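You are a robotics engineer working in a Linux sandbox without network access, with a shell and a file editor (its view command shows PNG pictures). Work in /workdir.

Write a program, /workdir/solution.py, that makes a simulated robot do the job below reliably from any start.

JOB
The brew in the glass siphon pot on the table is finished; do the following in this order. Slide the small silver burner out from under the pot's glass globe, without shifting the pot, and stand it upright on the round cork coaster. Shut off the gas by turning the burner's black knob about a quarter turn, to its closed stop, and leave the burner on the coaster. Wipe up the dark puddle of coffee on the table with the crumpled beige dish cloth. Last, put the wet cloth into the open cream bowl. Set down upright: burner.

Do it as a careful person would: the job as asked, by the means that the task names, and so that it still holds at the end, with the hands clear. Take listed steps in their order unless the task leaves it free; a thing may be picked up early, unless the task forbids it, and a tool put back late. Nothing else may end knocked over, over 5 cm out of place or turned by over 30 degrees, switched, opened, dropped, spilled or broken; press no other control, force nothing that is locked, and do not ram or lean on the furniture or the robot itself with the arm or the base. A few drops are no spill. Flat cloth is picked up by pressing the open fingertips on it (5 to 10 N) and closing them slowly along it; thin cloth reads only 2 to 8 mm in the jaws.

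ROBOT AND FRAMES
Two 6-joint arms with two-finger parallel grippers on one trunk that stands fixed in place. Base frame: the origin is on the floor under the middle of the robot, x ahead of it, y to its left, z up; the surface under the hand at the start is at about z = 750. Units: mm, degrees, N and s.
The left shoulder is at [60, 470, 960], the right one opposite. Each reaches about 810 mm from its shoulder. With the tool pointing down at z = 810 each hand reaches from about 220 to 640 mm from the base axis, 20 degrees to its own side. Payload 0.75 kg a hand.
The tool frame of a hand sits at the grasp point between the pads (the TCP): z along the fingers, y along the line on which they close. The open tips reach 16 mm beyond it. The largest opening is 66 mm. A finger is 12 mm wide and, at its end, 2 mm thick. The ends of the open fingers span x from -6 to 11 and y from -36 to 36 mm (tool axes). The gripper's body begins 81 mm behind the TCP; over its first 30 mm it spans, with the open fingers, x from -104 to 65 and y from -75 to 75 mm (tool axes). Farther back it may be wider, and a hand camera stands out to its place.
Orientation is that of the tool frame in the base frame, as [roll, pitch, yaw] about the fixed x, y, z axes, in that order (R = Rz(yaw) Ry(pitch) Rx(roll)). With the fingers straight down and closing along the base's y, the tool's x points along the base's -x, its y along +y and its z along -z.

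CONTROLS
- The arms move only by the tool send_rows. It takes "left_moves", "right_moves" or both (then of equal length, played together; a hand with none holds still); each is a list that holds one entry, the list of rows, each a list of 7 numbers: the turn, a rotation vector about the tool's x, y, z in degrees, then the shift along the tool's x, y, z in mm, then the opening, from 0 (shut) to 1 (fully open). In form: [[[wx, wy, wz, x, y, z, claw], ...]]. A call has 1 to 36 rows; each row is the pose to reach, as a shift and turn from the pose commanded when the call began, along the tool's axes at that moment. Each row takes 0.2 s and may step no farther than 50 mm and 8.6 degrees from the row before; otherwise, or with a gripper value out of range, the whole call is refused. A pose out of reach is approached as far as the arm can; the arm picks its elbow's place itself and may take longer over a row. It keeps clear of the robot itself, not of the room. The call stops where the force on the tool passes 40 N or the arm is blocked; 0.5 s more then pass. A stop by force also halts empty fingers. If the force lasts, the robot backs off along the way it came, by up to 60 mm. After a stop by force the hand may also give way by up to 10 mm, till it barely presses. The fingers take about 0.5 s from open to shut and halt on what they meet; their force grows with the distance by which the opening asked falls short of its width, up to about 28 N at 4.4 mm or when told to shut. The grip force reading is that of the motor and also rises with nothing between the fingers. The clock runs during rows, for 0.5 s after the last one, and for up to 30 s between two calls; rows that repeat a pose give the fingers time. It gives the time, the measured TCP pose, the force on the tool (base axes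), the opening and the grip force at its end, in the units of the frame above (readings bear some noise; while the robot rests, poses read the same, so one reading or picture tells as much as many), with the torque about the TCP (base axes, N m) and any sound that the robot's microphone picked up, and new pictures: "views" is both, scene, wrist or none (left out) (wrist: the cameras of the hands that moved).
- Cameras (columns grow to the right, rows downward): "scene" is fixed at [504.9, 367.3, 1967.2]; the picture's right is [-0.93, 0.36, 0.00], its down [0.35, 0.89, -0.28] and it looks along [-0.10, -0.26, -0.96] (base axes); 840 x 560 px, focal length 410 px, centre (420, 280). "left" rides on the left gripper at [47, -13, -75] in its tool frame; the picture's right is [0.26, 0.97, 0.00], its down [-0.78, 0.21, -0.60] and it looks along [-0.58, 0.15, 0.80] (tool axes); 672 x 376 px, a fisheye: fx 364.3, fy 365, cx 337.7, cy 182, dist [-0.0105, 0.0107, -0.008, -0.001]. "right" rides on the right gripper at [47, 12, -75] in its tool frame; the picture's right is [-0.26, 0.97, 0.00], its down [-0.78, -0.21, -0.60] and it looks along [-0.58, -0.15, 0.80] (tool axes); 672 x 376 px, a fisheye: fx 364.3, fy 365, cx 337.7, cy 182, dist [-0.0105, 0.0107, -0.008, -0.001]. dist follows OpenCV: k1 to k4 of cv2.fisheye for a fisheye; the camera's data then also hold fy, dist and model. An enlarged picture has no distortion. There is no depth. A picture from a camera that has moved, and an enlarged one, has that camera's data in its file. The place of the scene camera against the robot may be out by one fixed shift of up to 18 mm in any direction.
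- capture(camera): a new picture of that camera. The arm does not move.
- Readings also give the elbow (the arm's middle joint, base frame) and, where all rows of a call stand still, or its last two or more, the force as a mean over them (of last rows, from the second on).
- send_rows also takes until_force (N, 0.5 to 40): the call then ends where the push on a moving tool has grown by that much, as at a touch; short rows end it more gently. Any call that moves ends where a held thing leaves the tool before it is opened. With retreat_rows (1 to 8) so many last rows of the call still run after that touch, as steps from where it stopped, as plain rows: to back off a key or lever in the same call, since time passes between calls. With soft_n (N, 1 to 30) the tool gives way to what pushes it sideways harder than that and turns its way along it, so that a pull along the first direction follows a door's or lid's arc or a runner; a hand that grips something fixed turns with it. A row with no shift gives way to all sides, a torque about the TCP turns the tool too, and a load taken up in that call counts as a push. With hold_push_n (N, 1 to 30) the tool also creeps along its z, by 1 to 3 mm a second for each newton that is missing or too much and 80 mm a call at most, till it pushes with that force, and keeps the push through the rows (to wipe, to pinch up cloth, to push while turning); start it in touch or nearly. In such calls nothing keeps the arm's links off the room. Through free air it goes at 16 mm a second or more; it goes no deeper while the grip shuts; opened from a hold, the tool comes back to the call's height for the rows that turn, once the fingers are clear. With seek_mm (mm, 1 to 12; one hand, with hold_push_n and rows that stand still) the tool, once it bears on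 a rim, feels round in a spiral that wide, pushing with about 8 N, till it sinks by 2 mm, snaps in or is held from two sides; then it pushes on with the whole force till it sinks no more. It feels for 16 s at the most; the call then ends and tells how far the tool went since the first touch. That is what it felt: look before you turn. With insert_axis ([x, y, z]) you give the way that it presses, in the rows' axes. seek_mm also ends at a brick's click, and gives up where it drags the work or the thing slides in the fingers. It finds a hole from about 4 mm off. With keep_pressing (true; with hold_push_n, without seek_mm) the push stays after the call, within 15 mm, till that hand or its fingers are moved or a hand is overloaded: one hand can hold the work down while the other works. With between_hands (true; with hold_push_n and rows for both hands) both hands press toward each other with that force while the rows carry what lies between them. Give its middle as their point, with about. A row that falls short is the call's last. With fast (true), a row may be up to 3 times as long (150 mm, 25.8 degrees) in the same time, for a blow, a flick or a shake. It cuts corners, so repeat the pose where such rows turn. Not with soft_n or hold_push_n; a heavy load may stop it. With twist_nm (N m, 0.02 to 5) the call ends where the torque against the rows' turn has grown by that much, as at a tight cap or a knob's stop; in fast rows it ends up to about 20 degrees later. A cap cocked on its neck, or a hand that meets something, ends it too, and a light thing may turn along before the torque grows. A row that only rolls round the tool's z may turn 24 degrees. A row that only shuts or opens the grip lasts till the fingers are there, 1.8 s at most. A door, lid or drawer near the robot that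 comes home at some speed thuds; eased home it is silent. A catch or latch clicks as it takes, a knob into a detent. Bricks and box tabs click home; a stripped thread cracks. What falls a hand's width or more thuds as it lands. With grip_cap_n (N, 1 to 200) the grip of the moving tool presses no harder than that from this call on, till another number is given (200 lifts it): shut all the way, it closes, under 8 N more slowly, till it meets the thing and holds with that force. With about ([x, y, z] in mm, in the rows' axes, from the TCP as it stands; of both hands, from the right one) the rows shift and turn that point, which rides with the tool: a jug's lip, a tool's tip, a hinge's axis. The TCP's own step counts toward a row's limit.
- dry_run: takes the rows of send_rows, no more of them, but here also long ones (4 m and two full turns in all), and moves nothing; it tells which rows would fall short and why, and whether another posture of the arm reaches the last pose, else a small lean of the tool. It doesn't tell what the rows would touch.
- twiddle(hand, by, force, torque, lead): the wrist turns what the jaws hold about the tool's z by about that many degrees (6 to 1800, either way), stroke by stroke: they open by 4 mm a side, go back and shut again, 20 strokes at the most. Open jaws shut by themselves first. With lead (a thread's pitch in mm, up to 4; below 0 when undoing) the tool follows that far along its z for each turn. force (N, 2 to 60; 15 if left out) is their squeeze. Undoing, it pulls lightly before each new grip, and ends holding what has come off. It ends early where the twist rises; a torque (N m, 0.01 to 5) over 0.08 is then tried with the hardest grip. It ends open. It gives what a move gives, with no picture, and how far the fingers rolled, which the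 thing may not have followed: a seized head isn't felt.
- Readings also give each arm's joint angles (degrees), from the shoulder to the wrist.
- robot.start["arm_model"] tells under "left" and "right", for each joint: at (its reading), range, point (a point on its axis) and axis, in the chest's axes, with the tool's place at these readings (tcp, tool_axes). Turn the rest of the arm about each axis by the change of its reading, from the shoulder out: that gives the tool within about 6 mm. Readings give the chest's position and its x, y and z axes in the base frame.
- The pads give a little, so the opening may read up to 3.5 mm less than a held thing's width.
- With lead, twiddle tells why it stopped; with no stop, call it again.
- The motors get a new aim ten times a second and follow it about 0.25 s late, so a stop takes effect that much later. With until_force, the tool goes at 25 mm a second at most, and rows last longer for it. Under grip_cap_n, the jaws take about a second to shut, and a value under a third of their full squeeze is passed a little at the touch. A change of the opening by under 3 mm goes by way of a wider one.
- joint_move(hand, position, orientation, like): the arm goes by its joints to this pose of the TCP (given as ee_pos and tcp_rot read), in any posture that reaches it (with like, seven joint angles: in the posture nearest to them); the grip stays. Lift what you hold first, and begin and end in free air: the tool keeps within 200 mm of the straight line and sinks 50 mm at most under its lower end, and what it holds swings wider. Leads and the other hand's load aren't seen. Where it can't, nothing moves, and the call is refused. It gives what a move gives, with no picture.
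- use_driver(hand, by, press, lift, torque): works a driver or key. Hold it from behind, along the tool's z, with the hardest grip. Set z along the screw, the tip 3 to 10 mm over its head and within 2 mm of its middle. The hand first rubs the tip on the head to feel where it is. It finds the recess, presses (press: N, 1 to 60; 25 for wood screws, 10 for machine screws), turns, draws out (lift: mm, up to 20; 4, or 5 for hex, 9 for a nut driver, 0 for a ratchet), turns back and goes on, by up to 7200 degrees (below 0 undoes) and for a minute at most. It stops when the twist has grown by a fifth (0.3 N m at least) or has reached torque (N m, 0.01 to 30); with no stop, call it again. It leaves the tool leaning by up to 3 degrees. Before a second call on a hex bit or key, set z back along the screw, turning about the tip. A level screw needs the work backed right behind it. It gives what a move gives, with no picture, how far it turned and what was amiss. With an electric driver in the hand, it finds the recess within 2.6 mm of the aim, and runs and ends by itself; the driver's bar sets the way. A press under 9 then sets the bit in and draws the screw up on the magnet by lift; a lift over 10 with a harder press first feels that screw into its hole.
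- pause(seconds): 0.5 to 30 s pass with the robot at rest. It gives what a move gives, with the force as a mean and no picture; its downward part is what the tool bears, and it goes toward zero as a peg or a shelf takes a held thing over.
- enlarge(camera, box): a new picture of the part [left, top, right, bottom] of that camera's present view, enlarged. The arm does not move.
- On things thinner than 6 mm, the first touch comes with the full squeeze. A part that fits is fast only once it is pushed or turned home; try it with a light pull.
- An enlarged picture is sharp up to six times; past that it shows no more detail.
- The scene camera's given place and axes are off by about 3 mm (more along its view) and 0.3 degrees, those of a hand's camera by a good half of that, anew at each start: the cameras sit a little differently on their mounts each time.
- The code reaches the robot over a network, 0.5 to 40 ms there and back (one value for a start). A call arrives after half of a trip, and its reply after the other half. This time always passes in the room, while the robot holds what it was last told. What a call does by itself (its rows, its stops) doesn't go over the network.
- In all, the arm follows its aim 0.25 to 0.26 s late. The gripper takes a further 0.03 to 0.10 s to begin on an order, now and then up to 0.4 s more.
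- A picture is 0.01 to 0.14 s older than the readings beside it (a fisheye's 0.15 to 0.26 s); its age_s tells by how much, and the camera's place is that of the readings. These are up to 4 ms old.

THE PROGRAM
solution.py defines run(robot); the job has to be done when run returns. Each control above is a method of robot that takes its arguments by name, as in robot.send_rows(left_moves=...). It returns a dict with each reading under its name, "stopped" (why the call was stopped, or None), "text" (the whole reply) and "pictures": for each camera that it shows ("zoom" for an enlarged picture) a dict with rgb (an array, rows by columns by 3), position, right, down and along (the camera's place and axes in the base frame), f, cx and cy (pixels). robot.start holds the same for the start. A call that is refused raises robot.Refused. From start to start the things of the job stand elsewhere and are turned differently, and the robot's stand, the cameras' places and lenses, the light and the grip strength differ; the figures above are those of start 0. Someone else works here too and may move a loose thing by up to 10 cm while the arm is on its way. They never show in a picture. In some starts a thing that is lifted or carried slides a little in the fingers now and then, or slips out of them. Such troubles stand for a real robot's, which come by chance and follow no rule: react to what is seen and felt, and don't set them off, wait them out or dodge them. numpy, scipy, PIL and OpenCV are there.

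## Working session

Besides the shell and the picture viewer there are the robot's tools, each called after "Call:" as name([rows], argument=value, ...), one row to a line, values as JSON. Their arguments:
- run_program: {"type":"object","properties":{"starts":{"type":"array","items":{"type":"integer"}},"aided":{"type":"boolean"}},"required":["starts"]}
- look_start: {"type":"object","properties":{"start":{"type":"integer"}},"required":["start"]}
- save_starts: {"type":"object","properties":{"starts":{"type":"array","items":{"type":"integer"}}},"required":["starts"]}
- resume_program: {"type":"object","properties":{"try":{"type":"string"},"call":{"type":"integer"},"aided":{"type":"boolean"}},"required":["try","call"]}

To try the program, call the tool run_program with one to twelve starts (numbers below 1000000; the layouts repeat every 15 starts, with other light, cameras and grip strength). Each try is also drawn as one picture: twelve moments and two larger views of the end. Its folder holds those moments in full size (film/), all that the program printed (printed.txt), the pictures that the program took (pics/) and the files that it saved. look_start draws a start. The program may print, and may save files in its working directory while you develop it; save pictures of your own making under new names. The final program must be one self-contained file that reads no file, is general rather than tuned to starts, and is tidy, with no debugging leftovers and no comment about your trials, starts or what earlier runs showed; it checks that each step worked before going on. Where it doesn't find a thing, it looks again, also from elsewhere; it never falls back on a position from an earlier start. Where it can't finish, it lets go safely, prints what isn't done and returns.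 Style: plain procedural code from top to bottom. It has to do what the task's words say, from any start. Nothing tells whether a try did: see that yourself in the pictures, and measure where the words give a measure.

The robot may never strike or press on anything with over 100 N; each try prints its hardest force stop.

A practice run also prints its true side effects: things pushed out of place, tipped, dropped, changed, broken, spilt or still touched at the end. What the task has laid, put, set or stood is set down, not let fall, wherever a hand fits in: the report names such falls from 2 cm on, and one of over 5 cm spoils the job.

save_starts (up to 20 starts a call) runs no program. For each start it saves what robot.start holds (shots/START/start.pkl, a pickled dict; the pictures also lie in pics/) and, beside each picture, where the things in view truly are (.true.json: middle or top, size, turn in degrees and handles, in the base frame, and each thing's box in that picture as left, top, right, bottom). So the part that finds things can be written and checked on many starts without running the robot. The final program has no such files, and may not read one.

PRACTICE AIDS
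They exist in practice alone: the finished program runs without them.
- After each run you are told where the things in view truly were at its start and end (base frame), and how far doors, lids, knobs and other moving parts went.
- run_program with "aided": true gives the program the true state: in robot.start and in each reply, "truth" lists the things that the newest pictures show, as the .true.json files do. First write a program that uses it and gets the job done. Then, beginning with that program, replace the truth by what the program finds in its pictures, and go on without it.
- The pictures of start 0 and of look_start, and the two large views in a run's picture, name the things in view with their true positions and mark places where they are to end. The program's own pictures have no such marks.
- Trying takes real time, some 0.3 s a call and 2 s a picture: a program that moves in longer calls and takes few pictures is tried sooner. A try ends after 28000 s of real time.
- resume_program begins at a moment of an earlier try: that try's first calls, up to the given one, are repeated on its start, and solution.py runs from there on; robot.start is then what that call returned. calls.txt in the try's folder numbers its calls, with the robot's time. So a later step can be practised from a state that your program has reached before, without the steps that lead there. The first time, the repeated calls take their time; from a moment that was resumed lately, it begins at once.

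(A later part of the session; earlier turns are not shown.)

```bash
cd /workdir; cat dev/job.py
```

```text
# ---------------------------------------------------------------- finding things

POT_VIEWS, CLOTH_VIEWS = (20, 50, -80), (-80, 60, -60, 25)


def over(place):
    """Fingers down, for the left hand at this place."""
    return tool_axes(heading_of(place - SHOULDER["left"]), 90)


def park_left(heading):
    p = SHOULDER["left"] + 320 * level(heading) + 100 * UP
    if np.linalg.norm(pose("left")[0] - p) > 30:
        swing_to("left", p, over(p))


def park_right():
    p = SHOULDER["right"] + 400 * level(10) + 60 * UP
    if np.linalg.norm(pose("right")[0] - p) > 30:
        swing_to("right", p, tool_axes(10, 10))


def search(name, finder, headings):
    """Look over the table, with the left arm moved to one heading after another, until the finder has an answer."""
    for heading in headings:
        park_left(heading)
        found = finder(capture("scene"))
        if found is not None:
            return found
    raise GiveUp("the %s cannot be found" % name)


def find_pot(picture):
    axis, score = chamber_in(picture)
    if score < 0.2:
        return None
    axis, yaw, score = foot_in(scene_zoom(axis + 20 * UP, 110), axis)
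    return (axis, yaw) if score > 0.8 else None


def find_coaster(picture):
    place, score = coaster_in(picture, WORK_MIDDLE, WORK_HALF, 3.0)
    if score < 0.1:
        return None
    place, score = coaster_in(scene_zoom(place, 110), place, 12, 1.0)
    return place if score > 0.15 else None


def find_burner(picture, job):
    """The burner anywhere on the table, also where the pot half hides it."""
    guesses = [burner_in(picture, WORK_MIDDLE - [50, 200, 0], 0, 300, 180)[0],
               job["pot"] + 100 * level(heading_of(job["pot"] - picture["position"]))]
    place, yaw, score = max((burner_in(scene_zoom(guess, 130), guess, 0, 50, 180) for guess in guesses), key=lambda f: f[2])
    return (place, yaw) if score > 0.36 else None


def find_bowl(picture):
    place, score = bowl_in(picture, WORK_MIDDLE, WORK_HALF, 3.0)
    return place if score > 0.25 else None


def see_burner(hand, bodies, height, far=False):
    """The bodies as the hand's camera finds them, or None. From afar, the arm may be off by several centimetres."""
    picture = close_up(hand, ball(bodies[0][1] + height * UP, 115 if far else 55))
    hidden, yaws = finger_mask(picture, hand), (-10, 0, 10) if far else (0,)
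    fits = [match(picture, bodies, 63 if far else 6, hidden, yaws)]
    if far or fits[0][1] < 0.56:
        fits.append(match(picture, fits[0][0] if far else bodies, 20, hidden, yaws))
    found, quality = max(fits, key=lambda fit: fit[1])
    return found if quality > 0.44 else None


# ---------------------------------------------------------------- the burner

HEAD = np.array([0.0, 0.0, 76.2])
# While sliding out: distance from the pot's axis and the height that the globe allows there.
WAY_OUT = [(4, 2), (9, 2.5), (16, 3.5), (30, 6), (44, 11), (60, 15), (100, 17)]
CARRY_HEIGHT = TABLE + 17
# Only a level hand fits under the globe, and only a steep one clears the robot's base short of this x.
LEVEL, STEEP, BASE_CLEAR = 8, 45, 340
# Level fingers take the head at their upper edge, so that they stay clear of the globe.
HEAD_IN_HAND = {LEVEL: np.array([-2.0, 0.0, 9.0]), STEEP: np.array([0.5, 0.0, 8.0])}
BURNER_SEEN = 0.45


def wanted_yaw(coaster):
    """The knob is to point at the left arm, but farther outward where that hand would meet the robot's base."""
    return min(heading_of(SHOULDER["left"] - coaster), 60 + max(coaster[0] - 245, 0) / 2.35) - 90


def head_pose(burner, heading, pitch, back):
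    """The right hand's pose for pinching the burner's head, drawn back by some mm."""
    _, p, R = burner
    axes = Rotation.align_vectors([R[:, 2]], [UP])[0].as_matrix() @ tool_axes(heading, pitch)
    return p + R @ HEAD - back * level(heading) - axes @ HEAD_IN_HAND[pitch], axes


def leave_burner(pot):
    """Let go, and draw the right hand back from under the globe, or else up."""
    set_grip("right", max(state["grip"]["right"], 0.65), 5)
    state["loaded"]["right"] = False
    p, R = pose("right")
    heading, pitch = heading_of(R[:, 2]), np.degrees(np.arcsin(-R[2, 2]))
    back, up = (55, 12) if apart(p, pot) < 110 else (12, 40)
    steer("right", p - back * level(heading) + up * UP, R, mm=12)
    steer("right", p - (back + 50) * level(heading) + 110 * UP, tool_axes(heading, max(15, pitch - 15)), 1.0)


def waiting_pose(place, heading, pitch):
    return place - 200 * level(heading) + 200 * UP, tool_axes(heading, 15 if pitch == LEVEL else 31)


def wire_in_way(heading, yaw):
    """Whether a finger would close on the spark wire that stands beside the burner's head."""
    ahead = wrap(heading - yaw - 90)
    return not (32 < ahead < 148 or -135 < ahead < -45)


def grasp_burner(job, heading, pitch):
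    """Pinch the burner's head. Gives the burner's foot as the right arm has it, or None with the hand drawn back."""
    place, yaw = job["burner"]
    under_pot = apart(place, job["pot"]) < 3
    expected = [(parts, place, turn(UP * yaw)) for parts in ([BURNER, POT] if under_pot else [BURNER])]
    height, look = (90, 25) if pitch == LEVEL else (120, 41)
    if np.linalg.norm(pose("right")[0] - place) > 260:
        swing_to("right", *waiting_pose(place, heading, pitch))
    else:
        aim_anew("right")
    for back, up, aside, down in ((115, 0, 0, 0), (135, 0, 10, 5), (125, 15, -10, 0)):
        viewpoint = place - back * level(heading + aside) + (height + up) * UP
        steer("right", viewpoint, tool_axes(heading + aside, look + down), 1.0, rest=2)
        bodies = see_burner("right", expected, 70 if under_pot else 50, far=True)
        if bodies:
            break
    else:
        return None
    if not under_pot:
        place = at_height(bodies[0][1], place[2])
        place, yaw, score = burner_in(scene_zoom(place, 130), place, turn_vector(bodies[0][2])[2], 48, 12)
        if score > BURNER_SEEN:
            job["burner"] = place, yaw
    for back in (55, 22, 0, 0, 0):
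        if not steer("right", *head_pose(bodies[0], heading, pitch, back), mm=12, within=1.2, rest=2):
            break
        bodies = see_burner("right", bodies, 75 if pitch == LEVEL else 60)
        if not bodies:
            break
        off = head_pose(bodies[0], heading, pitch, 0)[0] - pose("right")[0]
        if np.linalg.norm(off * [0.6, 0.6, 1]) < 1.6:
            set_grip("right", 0.0, 8, grip_cap_n=22)
            if 21 < opening("right") < (33 if wire_in_way(heading, job["burner"][1]) else 29):
                return bodies[0][1]
            break
    leave_burner(job["pot"])
    return None


def holding_pose(load, foot, yaw):
    """The right hand's pose that has the held burner's foot at a place in the scene."""
    Q = turn(UP * (yaw - load["yaw"]))
    return foot + load["offset"] + Q @ load["hand"], Q @ load["axes"]


def carry_burner(load, foot, yaw, **options):
    """False if the move was stopped, or if the burner has left the fingers."""
    return steer("right", *holding_pose(load, foot, yaw), **options) and opening("right") > 8


def held_burner(load):
    """Foot and yaw of the burner in the scene, as long as it sits in the right hand."""
    p, R = pose("right")
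    turned = turn_vector(R @ load["axes"].T)[2]
    return p - turn(UP * turned) @ load["hand"] - load["offset"], load["yaw"] + turned


def slide_out(load, job):
    """Draw the burner out through the open side of the pot's foot, lower if it drags; elsewhere, just lift it."""
    foot, yaw = held_burner(load)
    if apart(foot, job["pot"]) > 90:
        return carry_burner(load, at_height(foot, CARRY_HEIGHT), yaw, mm=4)
    out, lower = -level(job["pot yaw"]), 0
    for distance, height in WAY_OUT:
        if distance > (foot - job["pot"]) @ out + 2:
            place = job["pot"] + distance * out + max(height - lower, -1) * UP
            if not carry_burner(load, place, yaw, mm=4):
                return False
            if apart(held_burner(load)[0], place) > 4:
                lower += 2.5
    return True


def can_set_down(load, place, yaw):
    """Whether the right hand stays clear of the robot's base, with some mm to spare, when it stands the burner there."""
    return can_reach("right", *holding_pose(load, at_height(place, TABLE - 8) - [4, 0, 0], yaw), 0.65)


def bring_aside(load, job):
    """Carry the burner to a free spot, turned so that a steep hand can take it anew beside its spark wire."""
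    yaw = np.clip(-22, load["yaw"] - 22, load["yaw"] + 22)
    spots = [job["pot"] - 152 * level(job["pot yaw"] + aside) for aside in (25, 40, 55, 10, -5, -20)]
    spot = max(spots, key=lambda spot: min(apart(spot, job["coaster"]), 100) + 8 * can_set_down(load, spot, yaw))
    return carry_burner(load, at_height(spot, CARRY_HEIGHT), yaw, mm=10, degrees=3, rest=2)


def room_needed(load, coaster, yaw):
    """How far beyond the coaster's middle the burner has to stand for the hands to clear the robot's base."""
    for out in range(4 if coaster[0] < 250 else 0, 20 if coaster[0] < BASE_CLEAR else 1, 3):
        if can_set_down(load, coaster + [out, 0, 0], yaw):
            break
    return np.array([out, 0.0, 0.0])


def bring_over_coaster(load, job):
    """Carry the burner low to the coaster and centre it there by the scene camera."""
    yaw = load["yaw"] + np.clip(wrap(wanted_yaw(job["coaster"]) - load["yaw"]), -45, 45)
    for attempt in range(6):
        job["room"] = room_needed(load, job["coaster"], yaw)
        goal = at_height(job["coaster"] + job["room"], CARRY_HEIGHT)
        if not carry_burner(load, goal, yaw, mm=15, degrees=3, within=2, rest=2):
            return False
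        foot = held_burner(load)[0]
        picture = scene_zoom(job["coaster"], 110)
        burner, seen_yaw, score = burner_in(picture, foot, yaw, 27)
        askew = wrap(seen_yaw - yaw) if score > BURNER_SEEN else 0.0
        if score > BURNER_SEEN:
            load["offset"] = load["offset"] + at_height(foot - burner, 0)
            load["yaw"] += askew
        coaster, score = coaster_in(picture, job["coaster"], 30, 1.0, inner=42)
        if score > 0.12:
            job["coaster"] = coaster
        else:
            glance_at_coaster(job)
        if apart(held_burner(load)[0], job["coaster"] + job["room"]) < 3.5 + attempt and abs(askew) < 5 + 2 * attempt:
            break
    return True


def glance_at_coaster(job):
    """Follow the coaster if it has been moved, as far as the arms let it show."""
    coaster, score = coaster_in(capture("scene"), job["coaster"], 120, 2.0)
    if score > 0.15:
        job["coaster"] = coaster


def way_merit(job, heading, pitch):
    """How good a way to the burner is: clear of the pot and the wire, within reach, and fit for the coaster's place."""
    place, yaw = job["burner"]
    ahead, beside = (job["pot"] - place) @ np.column_stack([level(heading), level(heading + 90)])
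    clearance = np.hypot(max(ahead - 20, 0), max(abs(beside) - np.interp(ahead, [-50, 20], [75, 36]), 0)) - 50
    poses = waiting_pose(place, heading, pitch), head_pose((BURNER, place, np.eye(3)), heading, pitch, 0)
    within_reach = all(miss < 1 and q[3] > 35 for q, miss in (usual_posture("right", *target) for target in poses))
    fit = (pitch == LEVEL) == (job["coaster"][0] > BASE_CLEAR)
    return min(clearance, 20) - 12 * wire_in_way(heading, yaw) + 100 * within_reach + 15 * fit


def way_to_pinch(job):
    """The right hand's heading and pitch for taking the burner."""
    (place, yaw), coaster = job["burner"], job["coaster"]
    radial = heading_of(place - SHOULDER["right"])
    if apart(place, job["pot"]) < 90:
        return job["pot yaw"] + np.clip(wrap(radial - 10 - job["pot yaw"]), -35, 35), LEVEL
    best = heading_of(coaster - SHOULDER["right"]) + 45 - wrap(wanted_yaw(coaster) - yaw)
    ways = [(radial + more, STEEP) for more in (np.clip(best - radial, 42, 56), 42, 56, 68, 28)]
    ways += [(radial - less, LEVEL) for less in (10, 30, 50) if place[0] > BASE_CLEAR]
    return max(ways, key=lambda way: way_merit(job, *way))


def move_burner(job):
    """Take the burner once, and stand it on the coaster or, where that needs a steep hand, on the way there."""
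    heading, pitch = way_to_pinch(job)
    foot = grasp_burner(job, heading, pitch)
    if foot is None:
        return
    (p, R), (place, yaw) = pose("right"), job["burner"]
    load = {"hand": p - foot, "axes": R, "yaw": yaw, "offset": foot - place}
    state["loaded"]["right"] = True
    if slide_out(load, job):
        glance_at_coaster(job)
        if pitch == LEVEL and job["coaster"][0] < BASE_CLEAR:
            bring_aside(load, job)
        else:
            bring_over_coaster(load, job)
    job["burner"] = held_burner(load)
    if opening("right") > 8:
        p, R = pose("right")
        touch_down("right", p - 3 * UP, R, p[2] - 32, 2.5, 3.0)
    leave_burner(job["pot"])


def locate_burner(job):
    """Note where the burner now stands, and make sure of the coaster if the burner should be on it."""
    place, yaw = job["burner"]
    place = at_height(place, COASTER_TOP if apart(place, job["coaster"]) < 60 else TABLE)
    picture = scene_zoom(place, 110)
    found, found_yaw, score = burner_in(picture, place, yaw, 36)
    if score < 0.6:
        park_right()
        picture = scene_zoom(place, 200)
        found, found_yaw, score = burner_in(picture, place, yaw, 125, 180)
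    if score > BURNER_SEEN and apart(found, job["pot"]) > 12:
        job["burner"] = found, found_yaw
    elif apart(place, job["pot"]) < 90:
        job["pot"], job["pot yaw"] = search("pot", find_pot, POT_VIEWS)
        job["burner"] = (job["pot"], job["pot yaw"]) if apart(place, job["pot"]) < 12 else (place, yaw)
    else:
        job["burner"] = search("upright burner", lambda picture: find_burner(picture, job), POT_VIEWS)
    coaster, score = coaster_in(picture, job["burner"][0], 30, 1.0, inner=42)
    if score > 0.12:
        job["coaster"] = coaster
    elif apart(job["burner"][0], job["coaster"]) < 60:
        park_right()
        job["coaster"] = search("coaster", find_coaster, POT_VIEWS)


def burner_to_coaster(job, mm, degrees):
    """Move the burner until it is seen upright that near to the coaster's middle and to the wanted yaw."""
    for _ in range(9):
        place, yaw = job["burner"]
        off = min(apart(place, [job["coaster"], job["coaster"] + job["room"]]))
        if off < mm and abs(wrap(yaw - wanted_yaw(job["coaster"]))) < degrees:
            park_right()
            return
        if off < 22:
            mm, degrees = min(mm + 5, 22), degrees + 4
        move_burner(job)
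        locate_burner(job)
    raise GiveUp("the burner does not get onto the coaster")


# ---------------------------------------------------------------- the knob

KNOB_IN_HAND = np.array([3.0, 0.0, 12.5])
KNOB_READY = SHOULDER["left"] + 420 * level(-70) + 20 * UP, tool_axes(-70, 10)


def knob_pose(burner, back, roll):
    """The left hand's pose for pinching the knob, drawn back by some mm and rolled about the knob's axis."""
< truncated lines 340-353 >
...urner("left", [expected], 45, far=True)
        if bodies:
            return bodies[0]
    return None


def see_knob(burner):
    """The burner as the left camera finds it from close by, and its knob's angle; None if either stays unclear."""
    for back, roll in ((35, 0), (48, 12), (42, -12)):
        steer("left", *knob_pose(burner, back, roll), 0.8, mm=15, rest=2)
        bodies = see_burner("left", [burner], 45)
        if bodies:
            _, p, R = burner = bodies[0]
            angle, score = knob_angle(close_up("left", ball(p + R @ [0, 45, 39], 20)), burner)
            if score > 0.42:
                return burner, angle
    return None, None


def stroke_rolls(burner, stroke):
    """The first and last roll of a stroke, shifted or cut to what the arm can reach beside the robot's base."""
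    poses = {roll: knob_pose(burner, 0, roll) for roll in range(-35, 36, 7)}
    free = [roll for roll, (p, R) in poses.items() if can_reach("left", p - [5, 0, 0], R, 0.55)]
    if len(free) < 3:
        raise GiveUp("the knob is out of the left hand's reach")
    first = max(free[0], min(-stroke / 2, free[-1] - stroke))
    return first, min(first + stroke, free[-1])


def turn_knob(burner, first, last, force):
    """One stroke toward the closed stop. The grip is light, so that it slips at the stop. Gives the burner or None."""
    for back in (15, 0, 0, 0):
        if not steer("left", *knob_pose(burner, back, first), 0.55, mm=12, within=1.2, rest=2):
            return None
        bodies = see_burner("left", [burner], 45)
        if not bodies:
            return None
        burner = bodies[0]
        if np.linalg.norm(knob_pose(burner, 0, first)[0] - pose("left")[0]) < 2.3:
            set_grip("left", 0.0, 7, grip_cap_n=force)
            if 12 < opening("left") < 20:
                for rolls in np.linspace(first, last, 15)[1:].reshape(2, 7):
                    if not glide("left", [knob_pose(burner, 0, roll) for roll in rolls]):
                        break
            set_grip("left", 0.55, 5)
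            steer("left", *knob_pose(burner, 15, last - 4), mm=10)
            return burner
    return None


def close_knob(burner):
    """Turn the knob until a stroke has run past its stop and its blade is seen upright. False if that fails."""
    force, aimed = 5, None
    for _ in range(10):
        burner, angle = see_knob(burner)
        if burner is None:
            return False
        if aimed is not None and aimed < -8 and angle < 6:
            return True
        if aimed is not None and angle > max(aimed, 0) + 15:
            force = min(force + 3, 14)
        first, last = stroke_rolls(burner, min(max(angle, 0) + 18, 56))
        burner, aimed = turn_knob(burner, first, last, force), angle - (last - first)
        if burner is None:
            return False
    return False


def shut_gas(job):
    """Close the knob, and see to it that the burner stands on the coaster before each go and afterwards."""
    for _ in range(5):
        burner = reach_for_knob(job)
        shut = burner is not None and close_knob(burner)
        p, R = pose("left")
        heading = heading_of(R[:, 2])
        steer("left", at_height(p - (55 if p[2] < 835 else 0) * level(heading), 880), tool_axes(heading, 25))
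        steer("left", *KNOB_READY)
        park_left(-80)
        locate_burner(job)
        burner_to_coaster(job, 14, 180 if shut else 12)
        if shut:
            return
    raise GiveUp("the knob does not get to its stop")


# ---------------------------------------------------------------- the cloth

CLOTH_HEIGHT = TABLE + 360


def in_reach(place, z):
    """The place at that height, drawn in toward the left shoulder as far as that arm needs with its fingers down."""
    radius = min(apart(place, SHOULDER["left"]), np.interp(z, [850, 1000, CLOTH_HEIGHT], [570, 530, 470]))
    return at_height(SHOULDER["left"] + radius * level(heading_of(place - SHOULDER["left"])), z)


def left_to(place, z, **options):
    """Take the left hand, fingers down, to a height over a place. False if it was stopped."""
    return steer("left", in_reach(place, z), over(place), **options)


def holds_cloth():
    return state["grip"]["left"] == 0 and 1.5 < opening("left") < 25


def carry_cloth(place, z, **options):
    return left_to(place, z, **{"mm": 22, **options}) and opening("left") > 1.5


def measure_offset(puddle):
    """How far the left arm's places lie from the scene camera's, from the puddle as both see it."""
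    middle = puddle.mean(axis=0)
    for back, z in ((70, 860), (90, 900)):
        left_to(middle - back * level(heading_of(middle - SHOULDER["left"])), z, rest=2)
        shift, fit = patch_shift("left", puddle, dark, 60)
        if fit > 0.4:
            return shift
    return np.zeros(3)


def cloth_share(picture, bowl):
    """How much of the bowl's middle shows cloth."""
    places = grid_round(at_height(bowl, TABLE + 50), 45, 3.0)
    return (beige(picture, places) & (tints(picture, places)[0] < 1.12))[apart(places, bowl) < 45].mean()


def overhang_in(picture, bowl):
    """The heading from the bowl's middle in which cloth lies over its rim, or None."""
    ring = circle(BOWL_RADIUS + 6, 96)
    places = bowl_in(picture, bowl, 12, 1.0)[0] + ring
    outside = ring[beige(picture, places) & (tints(picture, places)[0] > 0.65)]
    return heading_of(outside[apart(outside[:, None], outside).sum(axis=1).argmin()]) if len(outside) > 2 else None


def find_cloth(picture, job):
    """The bowl, and the patch of table that the cloth covers (None if it lies in the bowl)."""
    bowl = find_bowl(picture)
    if bowl is None or arm_cover(picture, grid_round(bowl, 35, 10.0)).any():
        return None
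    patch = cloth_in(picture, [(bowl, BOWL_SHAPE), (job["pot"], POT_SHAPE), (job["coaster"], COASTER_SHAPE)])
    share = cloth_share(picture, bowl)
    if share > 0.5 and (patch is None or share > 0.63 and apart(patch, bowl).min() > 120):
        return bowl, None
    if patch is None or arm_cover(picture, patch[::7] + circle(12, 6)[:, None]).any():
        return None
    return bowl, patch


def look_for_cloth(job):
    job["bowl"], patch = search("cloth", lambda picture: find_cloth(picture, job), CLOTH_VIEWS)
    return patch


def pinch_cloth(place, start):
    """Press the open fingertips on the cloth, close them slowly and lift it."""
    touch_down("left", at_height(place, start), over(place), TABLE - 5, 5.0, 4.0)
    for grip in np.linspace(state["grip"]["left"], 0, 7)[1:]:
        set_grip("left", grip, 1, grip_cap_n=200)
    set_grip("left", 0.0, 3)
    return carry_cloth(place, 900, mm=15)


def pick_cloth(job):
    for _ in range(5):
        if pose("left")[0][2] < 970 or state["grip"]["left"] < 1:
            left_to(pose("left")[0], max(pose("left")[0][2], 1000), grip=1.0)
        patch = look_for_cloth(job)
        if job["offset"] is None:
            job["offset"] = measure_offset(job["puddle"])
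        if patch is None:
            place = job["bowl"] + job["offset"]
            left_to(place, 930, grip=0.7)
        else:
            patch = patch + job["offset"]
            place = patch[apart(patch, in_reach(patch.mean(axis=0), 900)).argmin()]
            left_to(place, 930, grip=1.0)
            left_to(place, 850, rest=2)
            shift, fit = patch_shift("left", patch, beige, 120)
            if fit < 0.3 or np.linalg.norm(shift) > 35:
                continue
        if pinch_cloth(place, 800):
            return
    raise GiveUp("the cloth cannot be picked up")


def strokes_over(places, across):
    """A path back and forth over the places; `across` is the heading in which its lines follow each other."""
    u, v = level(across), level(across + 90)
    first, last = (places @ u).min(), (places @ u).max()
    path = []
    for k, row in enumerate(np.linspace(first - 8, last + 8, int(np.ceil((last - first + 16) / 15)) + 1)):
        along = places[np.abs(places @ u - row) < 16] @ v
        if len(along):
            path += [row * u + end * v for end in [along.min() - 16, along.max() + 16][::(-1) ** k]]
    return path


def wipe_over(places, across):
    """Press the cloth on the middle of the places, then rub over them all. False if the cloth is lost."""
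    middle = places.mean(axis=0)
    R = over(middle)
    if not (carry_cloth(middle, max(pose("left")[0][2], 900)) and carry_cloth(middle, 810)):
        return False
    z = touch_down("left", at_height(middle, 800), R, TABLE - 5, 5.0, 4.0) - 4
    set_grip("left", 0.0, 6)
    corners = [(at_height(corner, z), R) for corner in [middle] + strokes_over(places, across) + [middle]]
    poses = [step for a, b in zip(corners, corners[1:]) for step in line(a, b, 11.0)]
    for first in range(0, len(poses), 30):
        if not glide("left", poses[first:first + 30], free=False) or opening("left") < 1.5:
            return False
    return carry_cloth(middle, CLOTH_HEIGHT)


def look_at_site(job):
    """Hold the cloth aside and give what is left of the puddle; None if the cloth is lost on the way."""
    middle = job["puddle"].mean(axis=0)
    heading = heading_of(middle - SHOULDER["left"])
    for aside in (45, 65):
        if not carry_cloth(SHOULDER["left"] + 440 * level(heading + aside), CLOTH_HEIGHT, mm=30, rest=2):
            return None
        if not arm_cover(state["lens"]["scene"], middle + circle(90, 16)).any():
            break
    return stains_in(scene_zoom(middle, 130), job["puddle"])


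def wipe_puddle(job):
    """Wipe crosswise, at least twice, until the scene camera sees the site clean."""
    job["puddle"] = search("puddle", lambda picture: puddle_in(picture, [job["pot"], job["coaster"]]), CLOTH_VIEWS)
    places, wipes, blocked = job["puddle"], 0, 0
    for _ in range(8):
        if not holds_cloth():
            pick_cloth(job)
        left_over = wipe_over(places + job["offset"], 90 * (wipes % 2)) and look_at_site(job)
        if left_over:
            wipes += 1
            wet, stained = left_over
            if wipes > 1 and len(wet) < 10 and len(stained) < 150 * wipes ** 2:
                return
            places = np.concatenate([job["puddle"], stained])
        elif holds_cloth():
            blocked += 1
            if blocked > 1:
                raise GiveUp("something is in the way of the wiping")
    raise GiveUp("the puddle does not come off")


def lay_down(place, start):
    """Lower the hand from that height until the cloth lies in the bowl, let go and rise."""
    touch_down("left", at_height(place, start), over(place), TABLE + 42, 10.0, 5.0)
    set_grip("left", 0.55, 4)
    return left_to(place, 980, mm=15)


def lower_into_bowl(job):
    """Lower the cloth in a spiral, which draws its corners over the rim. False if it is lost before it is down."""
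    if not carry_cloth(pose("left")[0], CLOTH_HEIGHT) or not carry_cloth(job["bowl"] + job["offset"], CLOTH_HEIGHT):
        return False
    stages = [(CLOTH_HEIGHT, 1000, 0), (1000, 920, 30), (920, 860, 24)]
    for _ in range(3):
        for top, bottom, radius in stages:
            middle = job["bowl"] + job["offset"]
            spiral = [at_height(middle + radius * min(1, 5 * s, 5 * (1 - s)) * level(540 * s), top + (bottom - top) * s)
                      for s in np.linspace(0, 1, 25 if radius else 7)[1:]]
            if not glide("left", [(p, over(middle)) for p in spiral], rest=2) or opening("left") < 1.5:
                return False
            seen, score = bowl_in(scene_zoom(job["bowl"], 190), job["bowl"], 110, 2.0)
            if score > 0.12 and apart(seen, job["bowl"]) > 12:
                job["bowl"] = seen
                if not (carry_cloth(middle, CLOTH_HEIGHT) and carry_cloth(seen + job["offset"], CLOTH_HEIGHT)):
                    return False
                break
        else:
            return lay_down(middle, 845)
    return False


def tuck_in(job):
    """Pinch the cloth where it lies over the rim and lay it across the bowl. False if it is not in the bowl at all."""
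    for _ in range(3):
        if look_for_cloth(job) is not None:
            return False
        heading = overhang_in(scene_zoom(job["bowl"], 130), job["bowl"])
        if heading is None:
            return True
        near, far = (job["bowl"] + job["offset"] + out * level(heading) for out in (22, -20))
        left_to(near, 930)
        touch_down("left", at_height(near, 830), over(near), TABLE + 25, 8.0, 4.0)
        set_grip("left", 0.0, 6)
        left_to(near, 835, mm=12)
        left_to(far, 825, mm=12)
        lay_down(far, 815)
    return look_for_cloth(job) is None


def cloth_to_bowl(job):
    """Put the cloth into the bowl, and do it over if it ends outside."""
    for _ in range(5):
        if not holds_cloth():
            pick_cloth(job)
        if lower_into_bowl(job) and tuck_in(job):
            return
    raise GiveUp("the cloth does not get into the bowl")


# ---------------------------------------------------------------- the job

def survey():
    """Move the arms aside and find the things."""
    calibrated = {hand: calibrate_camera(hand) for hand in SHOULDER}
    park_left(20)
    park_right()
    for hand in SHOULDER:
        if not calibrated[hand]:
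            calibrate_camera(hand)
    pot, yaw = search("pot", find_pot, POT_VIEWS)
    return {"pot": pot, "pot yaw": yaw, "burner": (pot, yaw), "room": np.zeros(3), "offset": None,
            "coaster": search("coaster", find_coaster, POT_VIEWS)}


def let_go(job):
    """Put down whatever a hand still holds, the cloth into the bowl, and raise both hands."""
    if "bowl" in job and holds_cloth():
        lower_into_bowl(job)
    for hand in SHOULDER:
        p, R = pose(hand)
        if state["grip"][hand] == 0 and opening(hand) > 1.5 and (hand == "right" or R[2, 2] < -0.8):
            touch_down(hand, p, R, TABLE + (60 if hand == "right" else 20), 3.0 if hand == "right" else 15.0, 4.0)
        state["loaded"][hand] = False
        set_grip(hand, 1.0, 4)
        if pose(hand)[0][2] < 930:
            p = pose(hand)[0] - 70 * at_height(R[:, 2], 0)
            steer(hand, p + 15 * UP, R, mm=15)
            steer(hand, at_height(p, 950), R)


def run(robot):
    begin(robot)
    to_do = ["burner onto the coaster", "gas shut off", "puddle wiped up", "cloth into the bowl", "burner left on the coaster"]
    job = {}
    try:
        job = survey()
        burner_to_coaster(job, 9, 10)
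        to_do.pop(0)
        shut_gas(job)
        to_do.pop(0)
        wipe_puddle(job)
        to_do.pop(0)
        cloth_to_bowl(job)
        to_do.pop(0)
        park_left(-80)
        locate_burner(job)
        burner_to_coaster(job, 22, 180)
        print("The job is done.")
    except (GiveUp, robot.Refused) as trouble:
        print("Stopping: %s. Not done: %s." % (trouble, "; ".join(to_do)))
        try:
            let_go(job)
        except (GiveUp, robot.Refused) as trouble:
            print("The hands could not be drawn clear: %s." % trouble)
```

View /workdir/runs/043_start604134/pics/012_zoom.png

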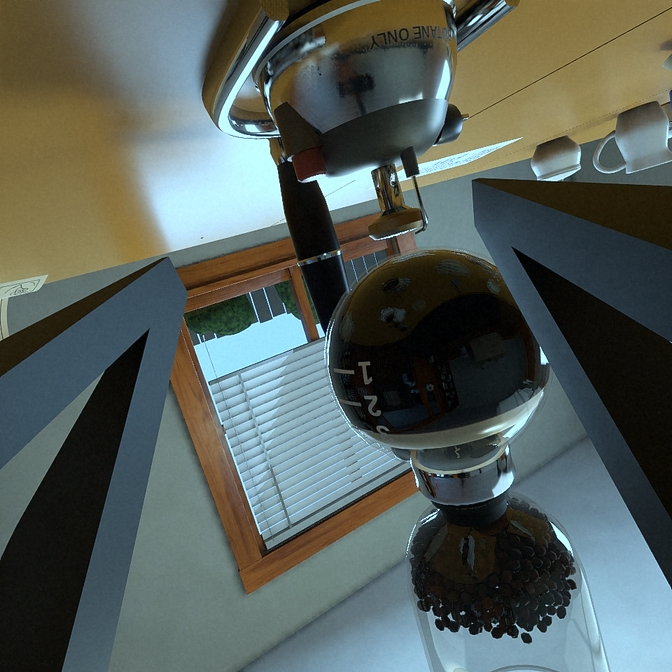

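View /workdir/runs/043_start604134/pics/000_right.png

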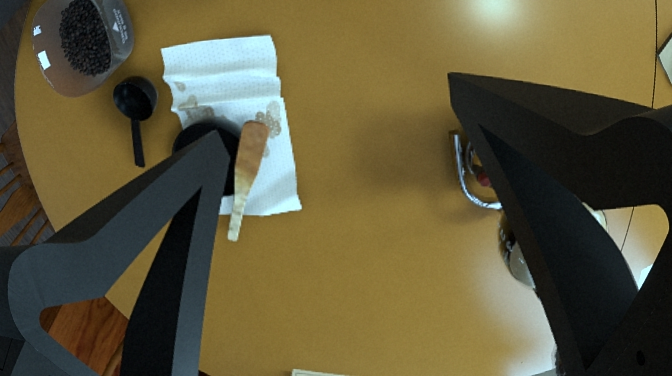

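```bash
cd /workdir; cat dev/core.py | sed -n 1,140p; cat dev/log.py; cat dev/dbg.py
```

```text
import cv2
import numpy as np
from scipy.optimize import least_squares
from scipy.spatial import ConvexHull
from scipy.spatial.transform import Rotation

TABLE = 750.0
JOINTS = [0, 1, 3, 4, 5, 6]
UP = np.array([0.0, 0.0, 1.0])
SHOULDER = {"left": np.array([60.0, 470.0, 960.0]), "right": np.array([60.0, -470.0, 960.0])}
state = {}


class GiveUp(Exception):
    """The job cannot be carried on."""


# ---------------------------------------------------------------- geometry

def turn(vector):
    """Rotation matrix of a rotation vector in degrees."""
    return Rotation.from_rotvec(np.asarray(vector, float), degrees=True).as_matrix()


def turn_vector(R):
    return Rotation.from_matrix(R).as_rotvec(degrees=True)


def level(heading):
    """Horizontal unit vector."""
    return np.array([np.cos(np.radians(heading)), np.sin(np.radians(heading)), 0.0])


def heading_of(v):
    return np.degrees(np.arctan2(v[1], v[0]))


def wrap(angle):
    return (angle + 180.0) % 360.0 - 180.0


def apart(a, b):
    """Distance along the table."""
    return np.linalg.norm(np.subtract(a, b)[..., :2], axis=-1)


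def at_height(p, z):
    return np.array([p[0], p[1], z], float)


def tool_axes(heading, pitch):
    """Fingers along the heading, pitched down, closing level, with the camera underneath."""
    z = level(heading) * np.cos(np.radians(pitch)) - UP * np.sin(np.radians(pitch))
    y = level(heading + 90)
    return np.column_stack([np.cross(y, z), y, z])


# ---------------------------------------------------------------- arms

def call(name, **arguments):
    reply = getattr(state["robot"], name)(**arguments)
    if "left_ee_pos" in reply:
        state["reading"] = reply
    return reply


def reading(hand, name):
    return np.array(state["reading"][hand + "_" + name], float)


def opening(hand):
    return float(reading(hand, "opening"))


def pose(hand):
    R = Rotation.from_euler("xyz", reading(hand, "tcp_rot"), degrees=True).as_matrix()
    return reading(hand, "ee_pos"), R


def forward(hand, q):
    """Tool place and axes at these joint angles, with a point and the axis of each joint."""
    model = state["model"][hand]
    R, t, points, axes = np.eye(3), np.zeros(3), [], []
    for i in JOINTS:
        axis = np.array(model["axis"][i]) / np.linalg.norm(model["axis"][i])
        point = np.array(model["point"][i])
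        points.append(R @ point + t)
        axes.append(R @ axis)
        Q = turn(axis * (q[i] - model["at"][i]))
        t, R = t + R @ (point - Q @ point), R @ Q
    tool = Rotation.from_matrix(R @ np.array(model["tool_axes"]).T).as_matrix()
    return R @ model["tcp"] + t + state["chest"], tool, np.array(points) + state["chest"], np.array(axes)


def inverse(hand, p, R, seed):
    """Joint angles near the seed for a tool pose, and by how much (mm) they miss it."""
    q, limits = np.array(seed, float), np.array(state["model"][hand]["range"])
    for _ in range(60):
        p1, R1, points, axes = forward(hand, q)
        miss = np.r_[p - p1, 200 * np.radians(turn_vector(R @ R1.T))]
        if np.linalg.norm(miss) < 0.03:
            break
        J = np.r_[np.cross(axes, p1 - points).T, 200 * axes.T]
        step = np.degrees(np.linalg.solve(J.T @ J + 25 * np.eye(6), J.T @ miss))
        q[JOINTS] += step * min(1.0, 20 / np.abs(step).max())
        q = np.clip(q, limits[:, 0], limits[:, 1])
    return q, np.linalg.norm(miss)


def rows_to(hand, poses, grip):
    """Absolute poses as rows from the pose that was commanded last."""
    p0, R0 = state["aim"][hand]
    rows = [[*map(float, turn_vector(R0.T @ R)), *map(float, R0.T @ (p - p0)), float(grip)] for p, R in poses]
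    return {hand + "_moves": [rows]}


def can_reach(hand, p, R, grip):
    """Whether the arm gets there from where it is, with the elbow still bent and clear of the robot."""
    q, miss = inverse(hand, p, R, reading(hand, "joint angles"))
    return miss < 1 and q[3] > 42 and "fall short" not in call("dry_run", **rows_to(hand, [(p, R)], grip))["text"]


def send(hand, poses, grip=None, **options):
    """Command a row of absolute poses, and keep track of the pose commanded last. False if stopped or short."""
    if grip is not None:
        state["grip"][hand] = grip
    for first in range(0, len(poses), 36):
        part = poses[first:first + 36]
        reply = call("send_rows", **rows_to(hand, part, state["grip"][hand]), **options)
        state["aim"][hand] = part[-1]
        if reply["stopped"] or "out of reach" in reply["text"]:
            aim_anew(hand)
            return False
    return True


def aim_anew(hand):
    """Command the present pose outright, since rows that fall short leave the commanded pose unknown."""
    try:
        swing_to(hand, *pose(hand), reading(hand, "joint angles"))

# ---- development wrappers
import functools,time as _time
_LOG=open('log.txt','w')
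def _fmt(v,d=0):
    if isinstance(v,dict): return '{..}' if ('rgb' in v or len(v)>9 or d>0 or 'cap' in v) else '{'+' '.join(f'{k}:{_fmt(x,d+1)}' for k,x in v.items())+'}'
    if isinstance(v,np.ndarray):
        if v.shape==(3,3): return 'R'+str(turn_vector(v).round(1))
        return str(v.round(1)) if v.size<=7 else f'<{v.shape} mean {v.reshape(-1,v.shape[-1]).mean(0).round(0) if v.ndim==2 and v.shape[-1]==3 and len(v) else ""}>'
    if isinstance(v,(list,tuple)): return '('+' '.join(_fmt(x,d+1) for x in v[:4])+')'
    if isinstance(v,(float,np.floating)): return f'{v:.2f}'
    return 'f' if callable(v) else str(v)
def log(*a): print(f"{state['reading']['t']:6.1f}",*a,file=_LOG,flush=True)
def _wrap(name,args=True):
    f=globals()[name]
    @functools.wraps(f)
    def g(*a,**k):
        t0=_time.process_time(); r=f(*a,**k); dt=_time.process_time()-t0
        log(name,_fmt(a) if args else '','->',_fmt(r),f'[{dt:.1f}s]' if dt>1.5 else ''); return r
    globals()[name]=g
for _n in 'calibrate_camera chamber_in foot_in coaster_in bowl_in cloth_in puddle_in stains_in burner_in patch_shift knob_angle cloth_share grasp_burner slide_out bring_aside room_needed bring_over_coaster way_to_pinch find_burner reach_for_knob close_knob stroke_rolls turn_knob measure_offset pinch_cloth wipe_over lower_into_bowl'.split(): _wrap(_n,False)
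for _n in 'touch_down park_left'.split(): _wrap(_n)
_match=match; _N=[0]
def match(z,bodies,reach,hidden,yaws):
    b,q=_match(z,bodies,reach,hidden,yaws); _N[0]+=1
    dump(f'see{_N[0]}',dict(z={k:v for k,v in z.items() if k!='steel'},b=b,b0=bodies,hid=hidden,q=q,reach=reach,yaws=yaws))
    log('match',_N[0],'reach',reach,'q %.2f'%q,b[0][1].round(1),turn_vector(b[0][2]).round(1),'moved',(b[0][1]-bodies[0][1]).round(1)); return b,q
_steer=steer
def steer(hand,p,R,*a,**k):
    r=_steer(hand,p,R,*a,**k); log('  steer',hand[0],np.round(p),'err',(pose(hand)[0]-p).round(1),'F',np.round(reading(hand,'wrist_force')),'op',opening(hand),'j5 %.0f'%reading(hand,'joint angles')[5],'L',state['learnt'][hand][:,1:3].ravel().round(1),'' if r else 'STOP'); return r
_call=call
def call(name,**a):
    r=_call(name,**a)
    if 'out of reach' in r.get('text',''): log('SHORT',[l for l in r['text'].splitlines() if 'out of reach' in l])
    if r.get('stopped'): log('STOPPED',name,r['stopped'])
    if 'sound' in r.get('text','').lower() or 'thud' in r.get('text','').lower(): log('SOUND',[l for l in r['text'].splitlines() if 'sound' in l.lower() or 'thud' in l.lower()])
    if name=='joint_move': log('  swing',a['hand'][0],np.round(a['position']),'q',reading(a['hand'],'joint angles')[JOINTS].round())
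    if name in('enlarge','capture'): state['npic']=state.get('npic',0)+1; log('    pic',state['npic'],name,a['camera'])
    return r
_sg=set_grip
def set_grip(hand,g,*a,**k):
    r=_sg(hand,g,*a,**k); log('  grip',hand[0],'%.2f'%g,'op',opening(hand),reading(hand,'grip_force'),pose(hand)[0].round(1)); return r
import pickle
np.set_printoptions(precision=1, suppress=True, linewidth=200)
def show(hand,tag=''):
    r=state['reading']; p,R=pose(hand); pa,Ra=state['aim'][hand]
    print(tag,'t',r['t'],hand,p,'aim-p',pa-p,turn_vector(Ra@R.T),'F',r[hand+'_wrist_force'],'op',r[hand+'_opening'],r[hand+'_grip_force'],'q',reading(hand,'joint angles')[JOINTS],r['stopped'])
def dump(name,obj):
    pickle.dump(obj,open(name+'.pkl','wb'))
def truth(name):
    for t in state['reading'].get('truth',[]):
        if t['name']==name: return t
def overlay(z,bodies,hidden=None,gain=None):
    im=z['rgb'].astype(np.float32); im=np.clip(im*200/np.percentile(im.max(2),90),0,255).astype(np.uint8)
    e=outline(z,bodies,6,hidden)
    if e is not None:
        for u in project(z,placed(bodies,e[0],e[1])): cv2.circle(im,(int(u[0]),int(u[1])),1,(0,255,0),-1)
    return np.ascontiguousarray(im[::-1,::-1])
def sheet(ims,cols,size,name='pics/a.png'):
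    ims=[cv2.resize(i,size,interpolation=cv2.INTER_AREA) for i in ims]
    while len(ims)%cols: ims.append(ims[0]*0)
    cv2.imwrite(name,np.vstack([np.hstack(ims[i:i+cols]) for i in range(0,len(ims),cols)])[:,:,::-1])
def snap(name,X,r=70,cam='scene'):
    z=close_up(cam,ball(np.array(X,float),r)); im=z['rgb'] if cam=='scene' else z['rgb'][::-1,::-1]; cv2.imwrite(name+'.png',im[:,:,::-1]); dump(name,z)
def shot(name,cam):
    z=call('capture',camera=cam)['pictures'][cam]; im=z['rgb'] if cam=='scene' else z['rgb'][::-1,::-1]; cv2.imwrite(name+'.png',im[:,:,::-1]); dump(name,z)
```

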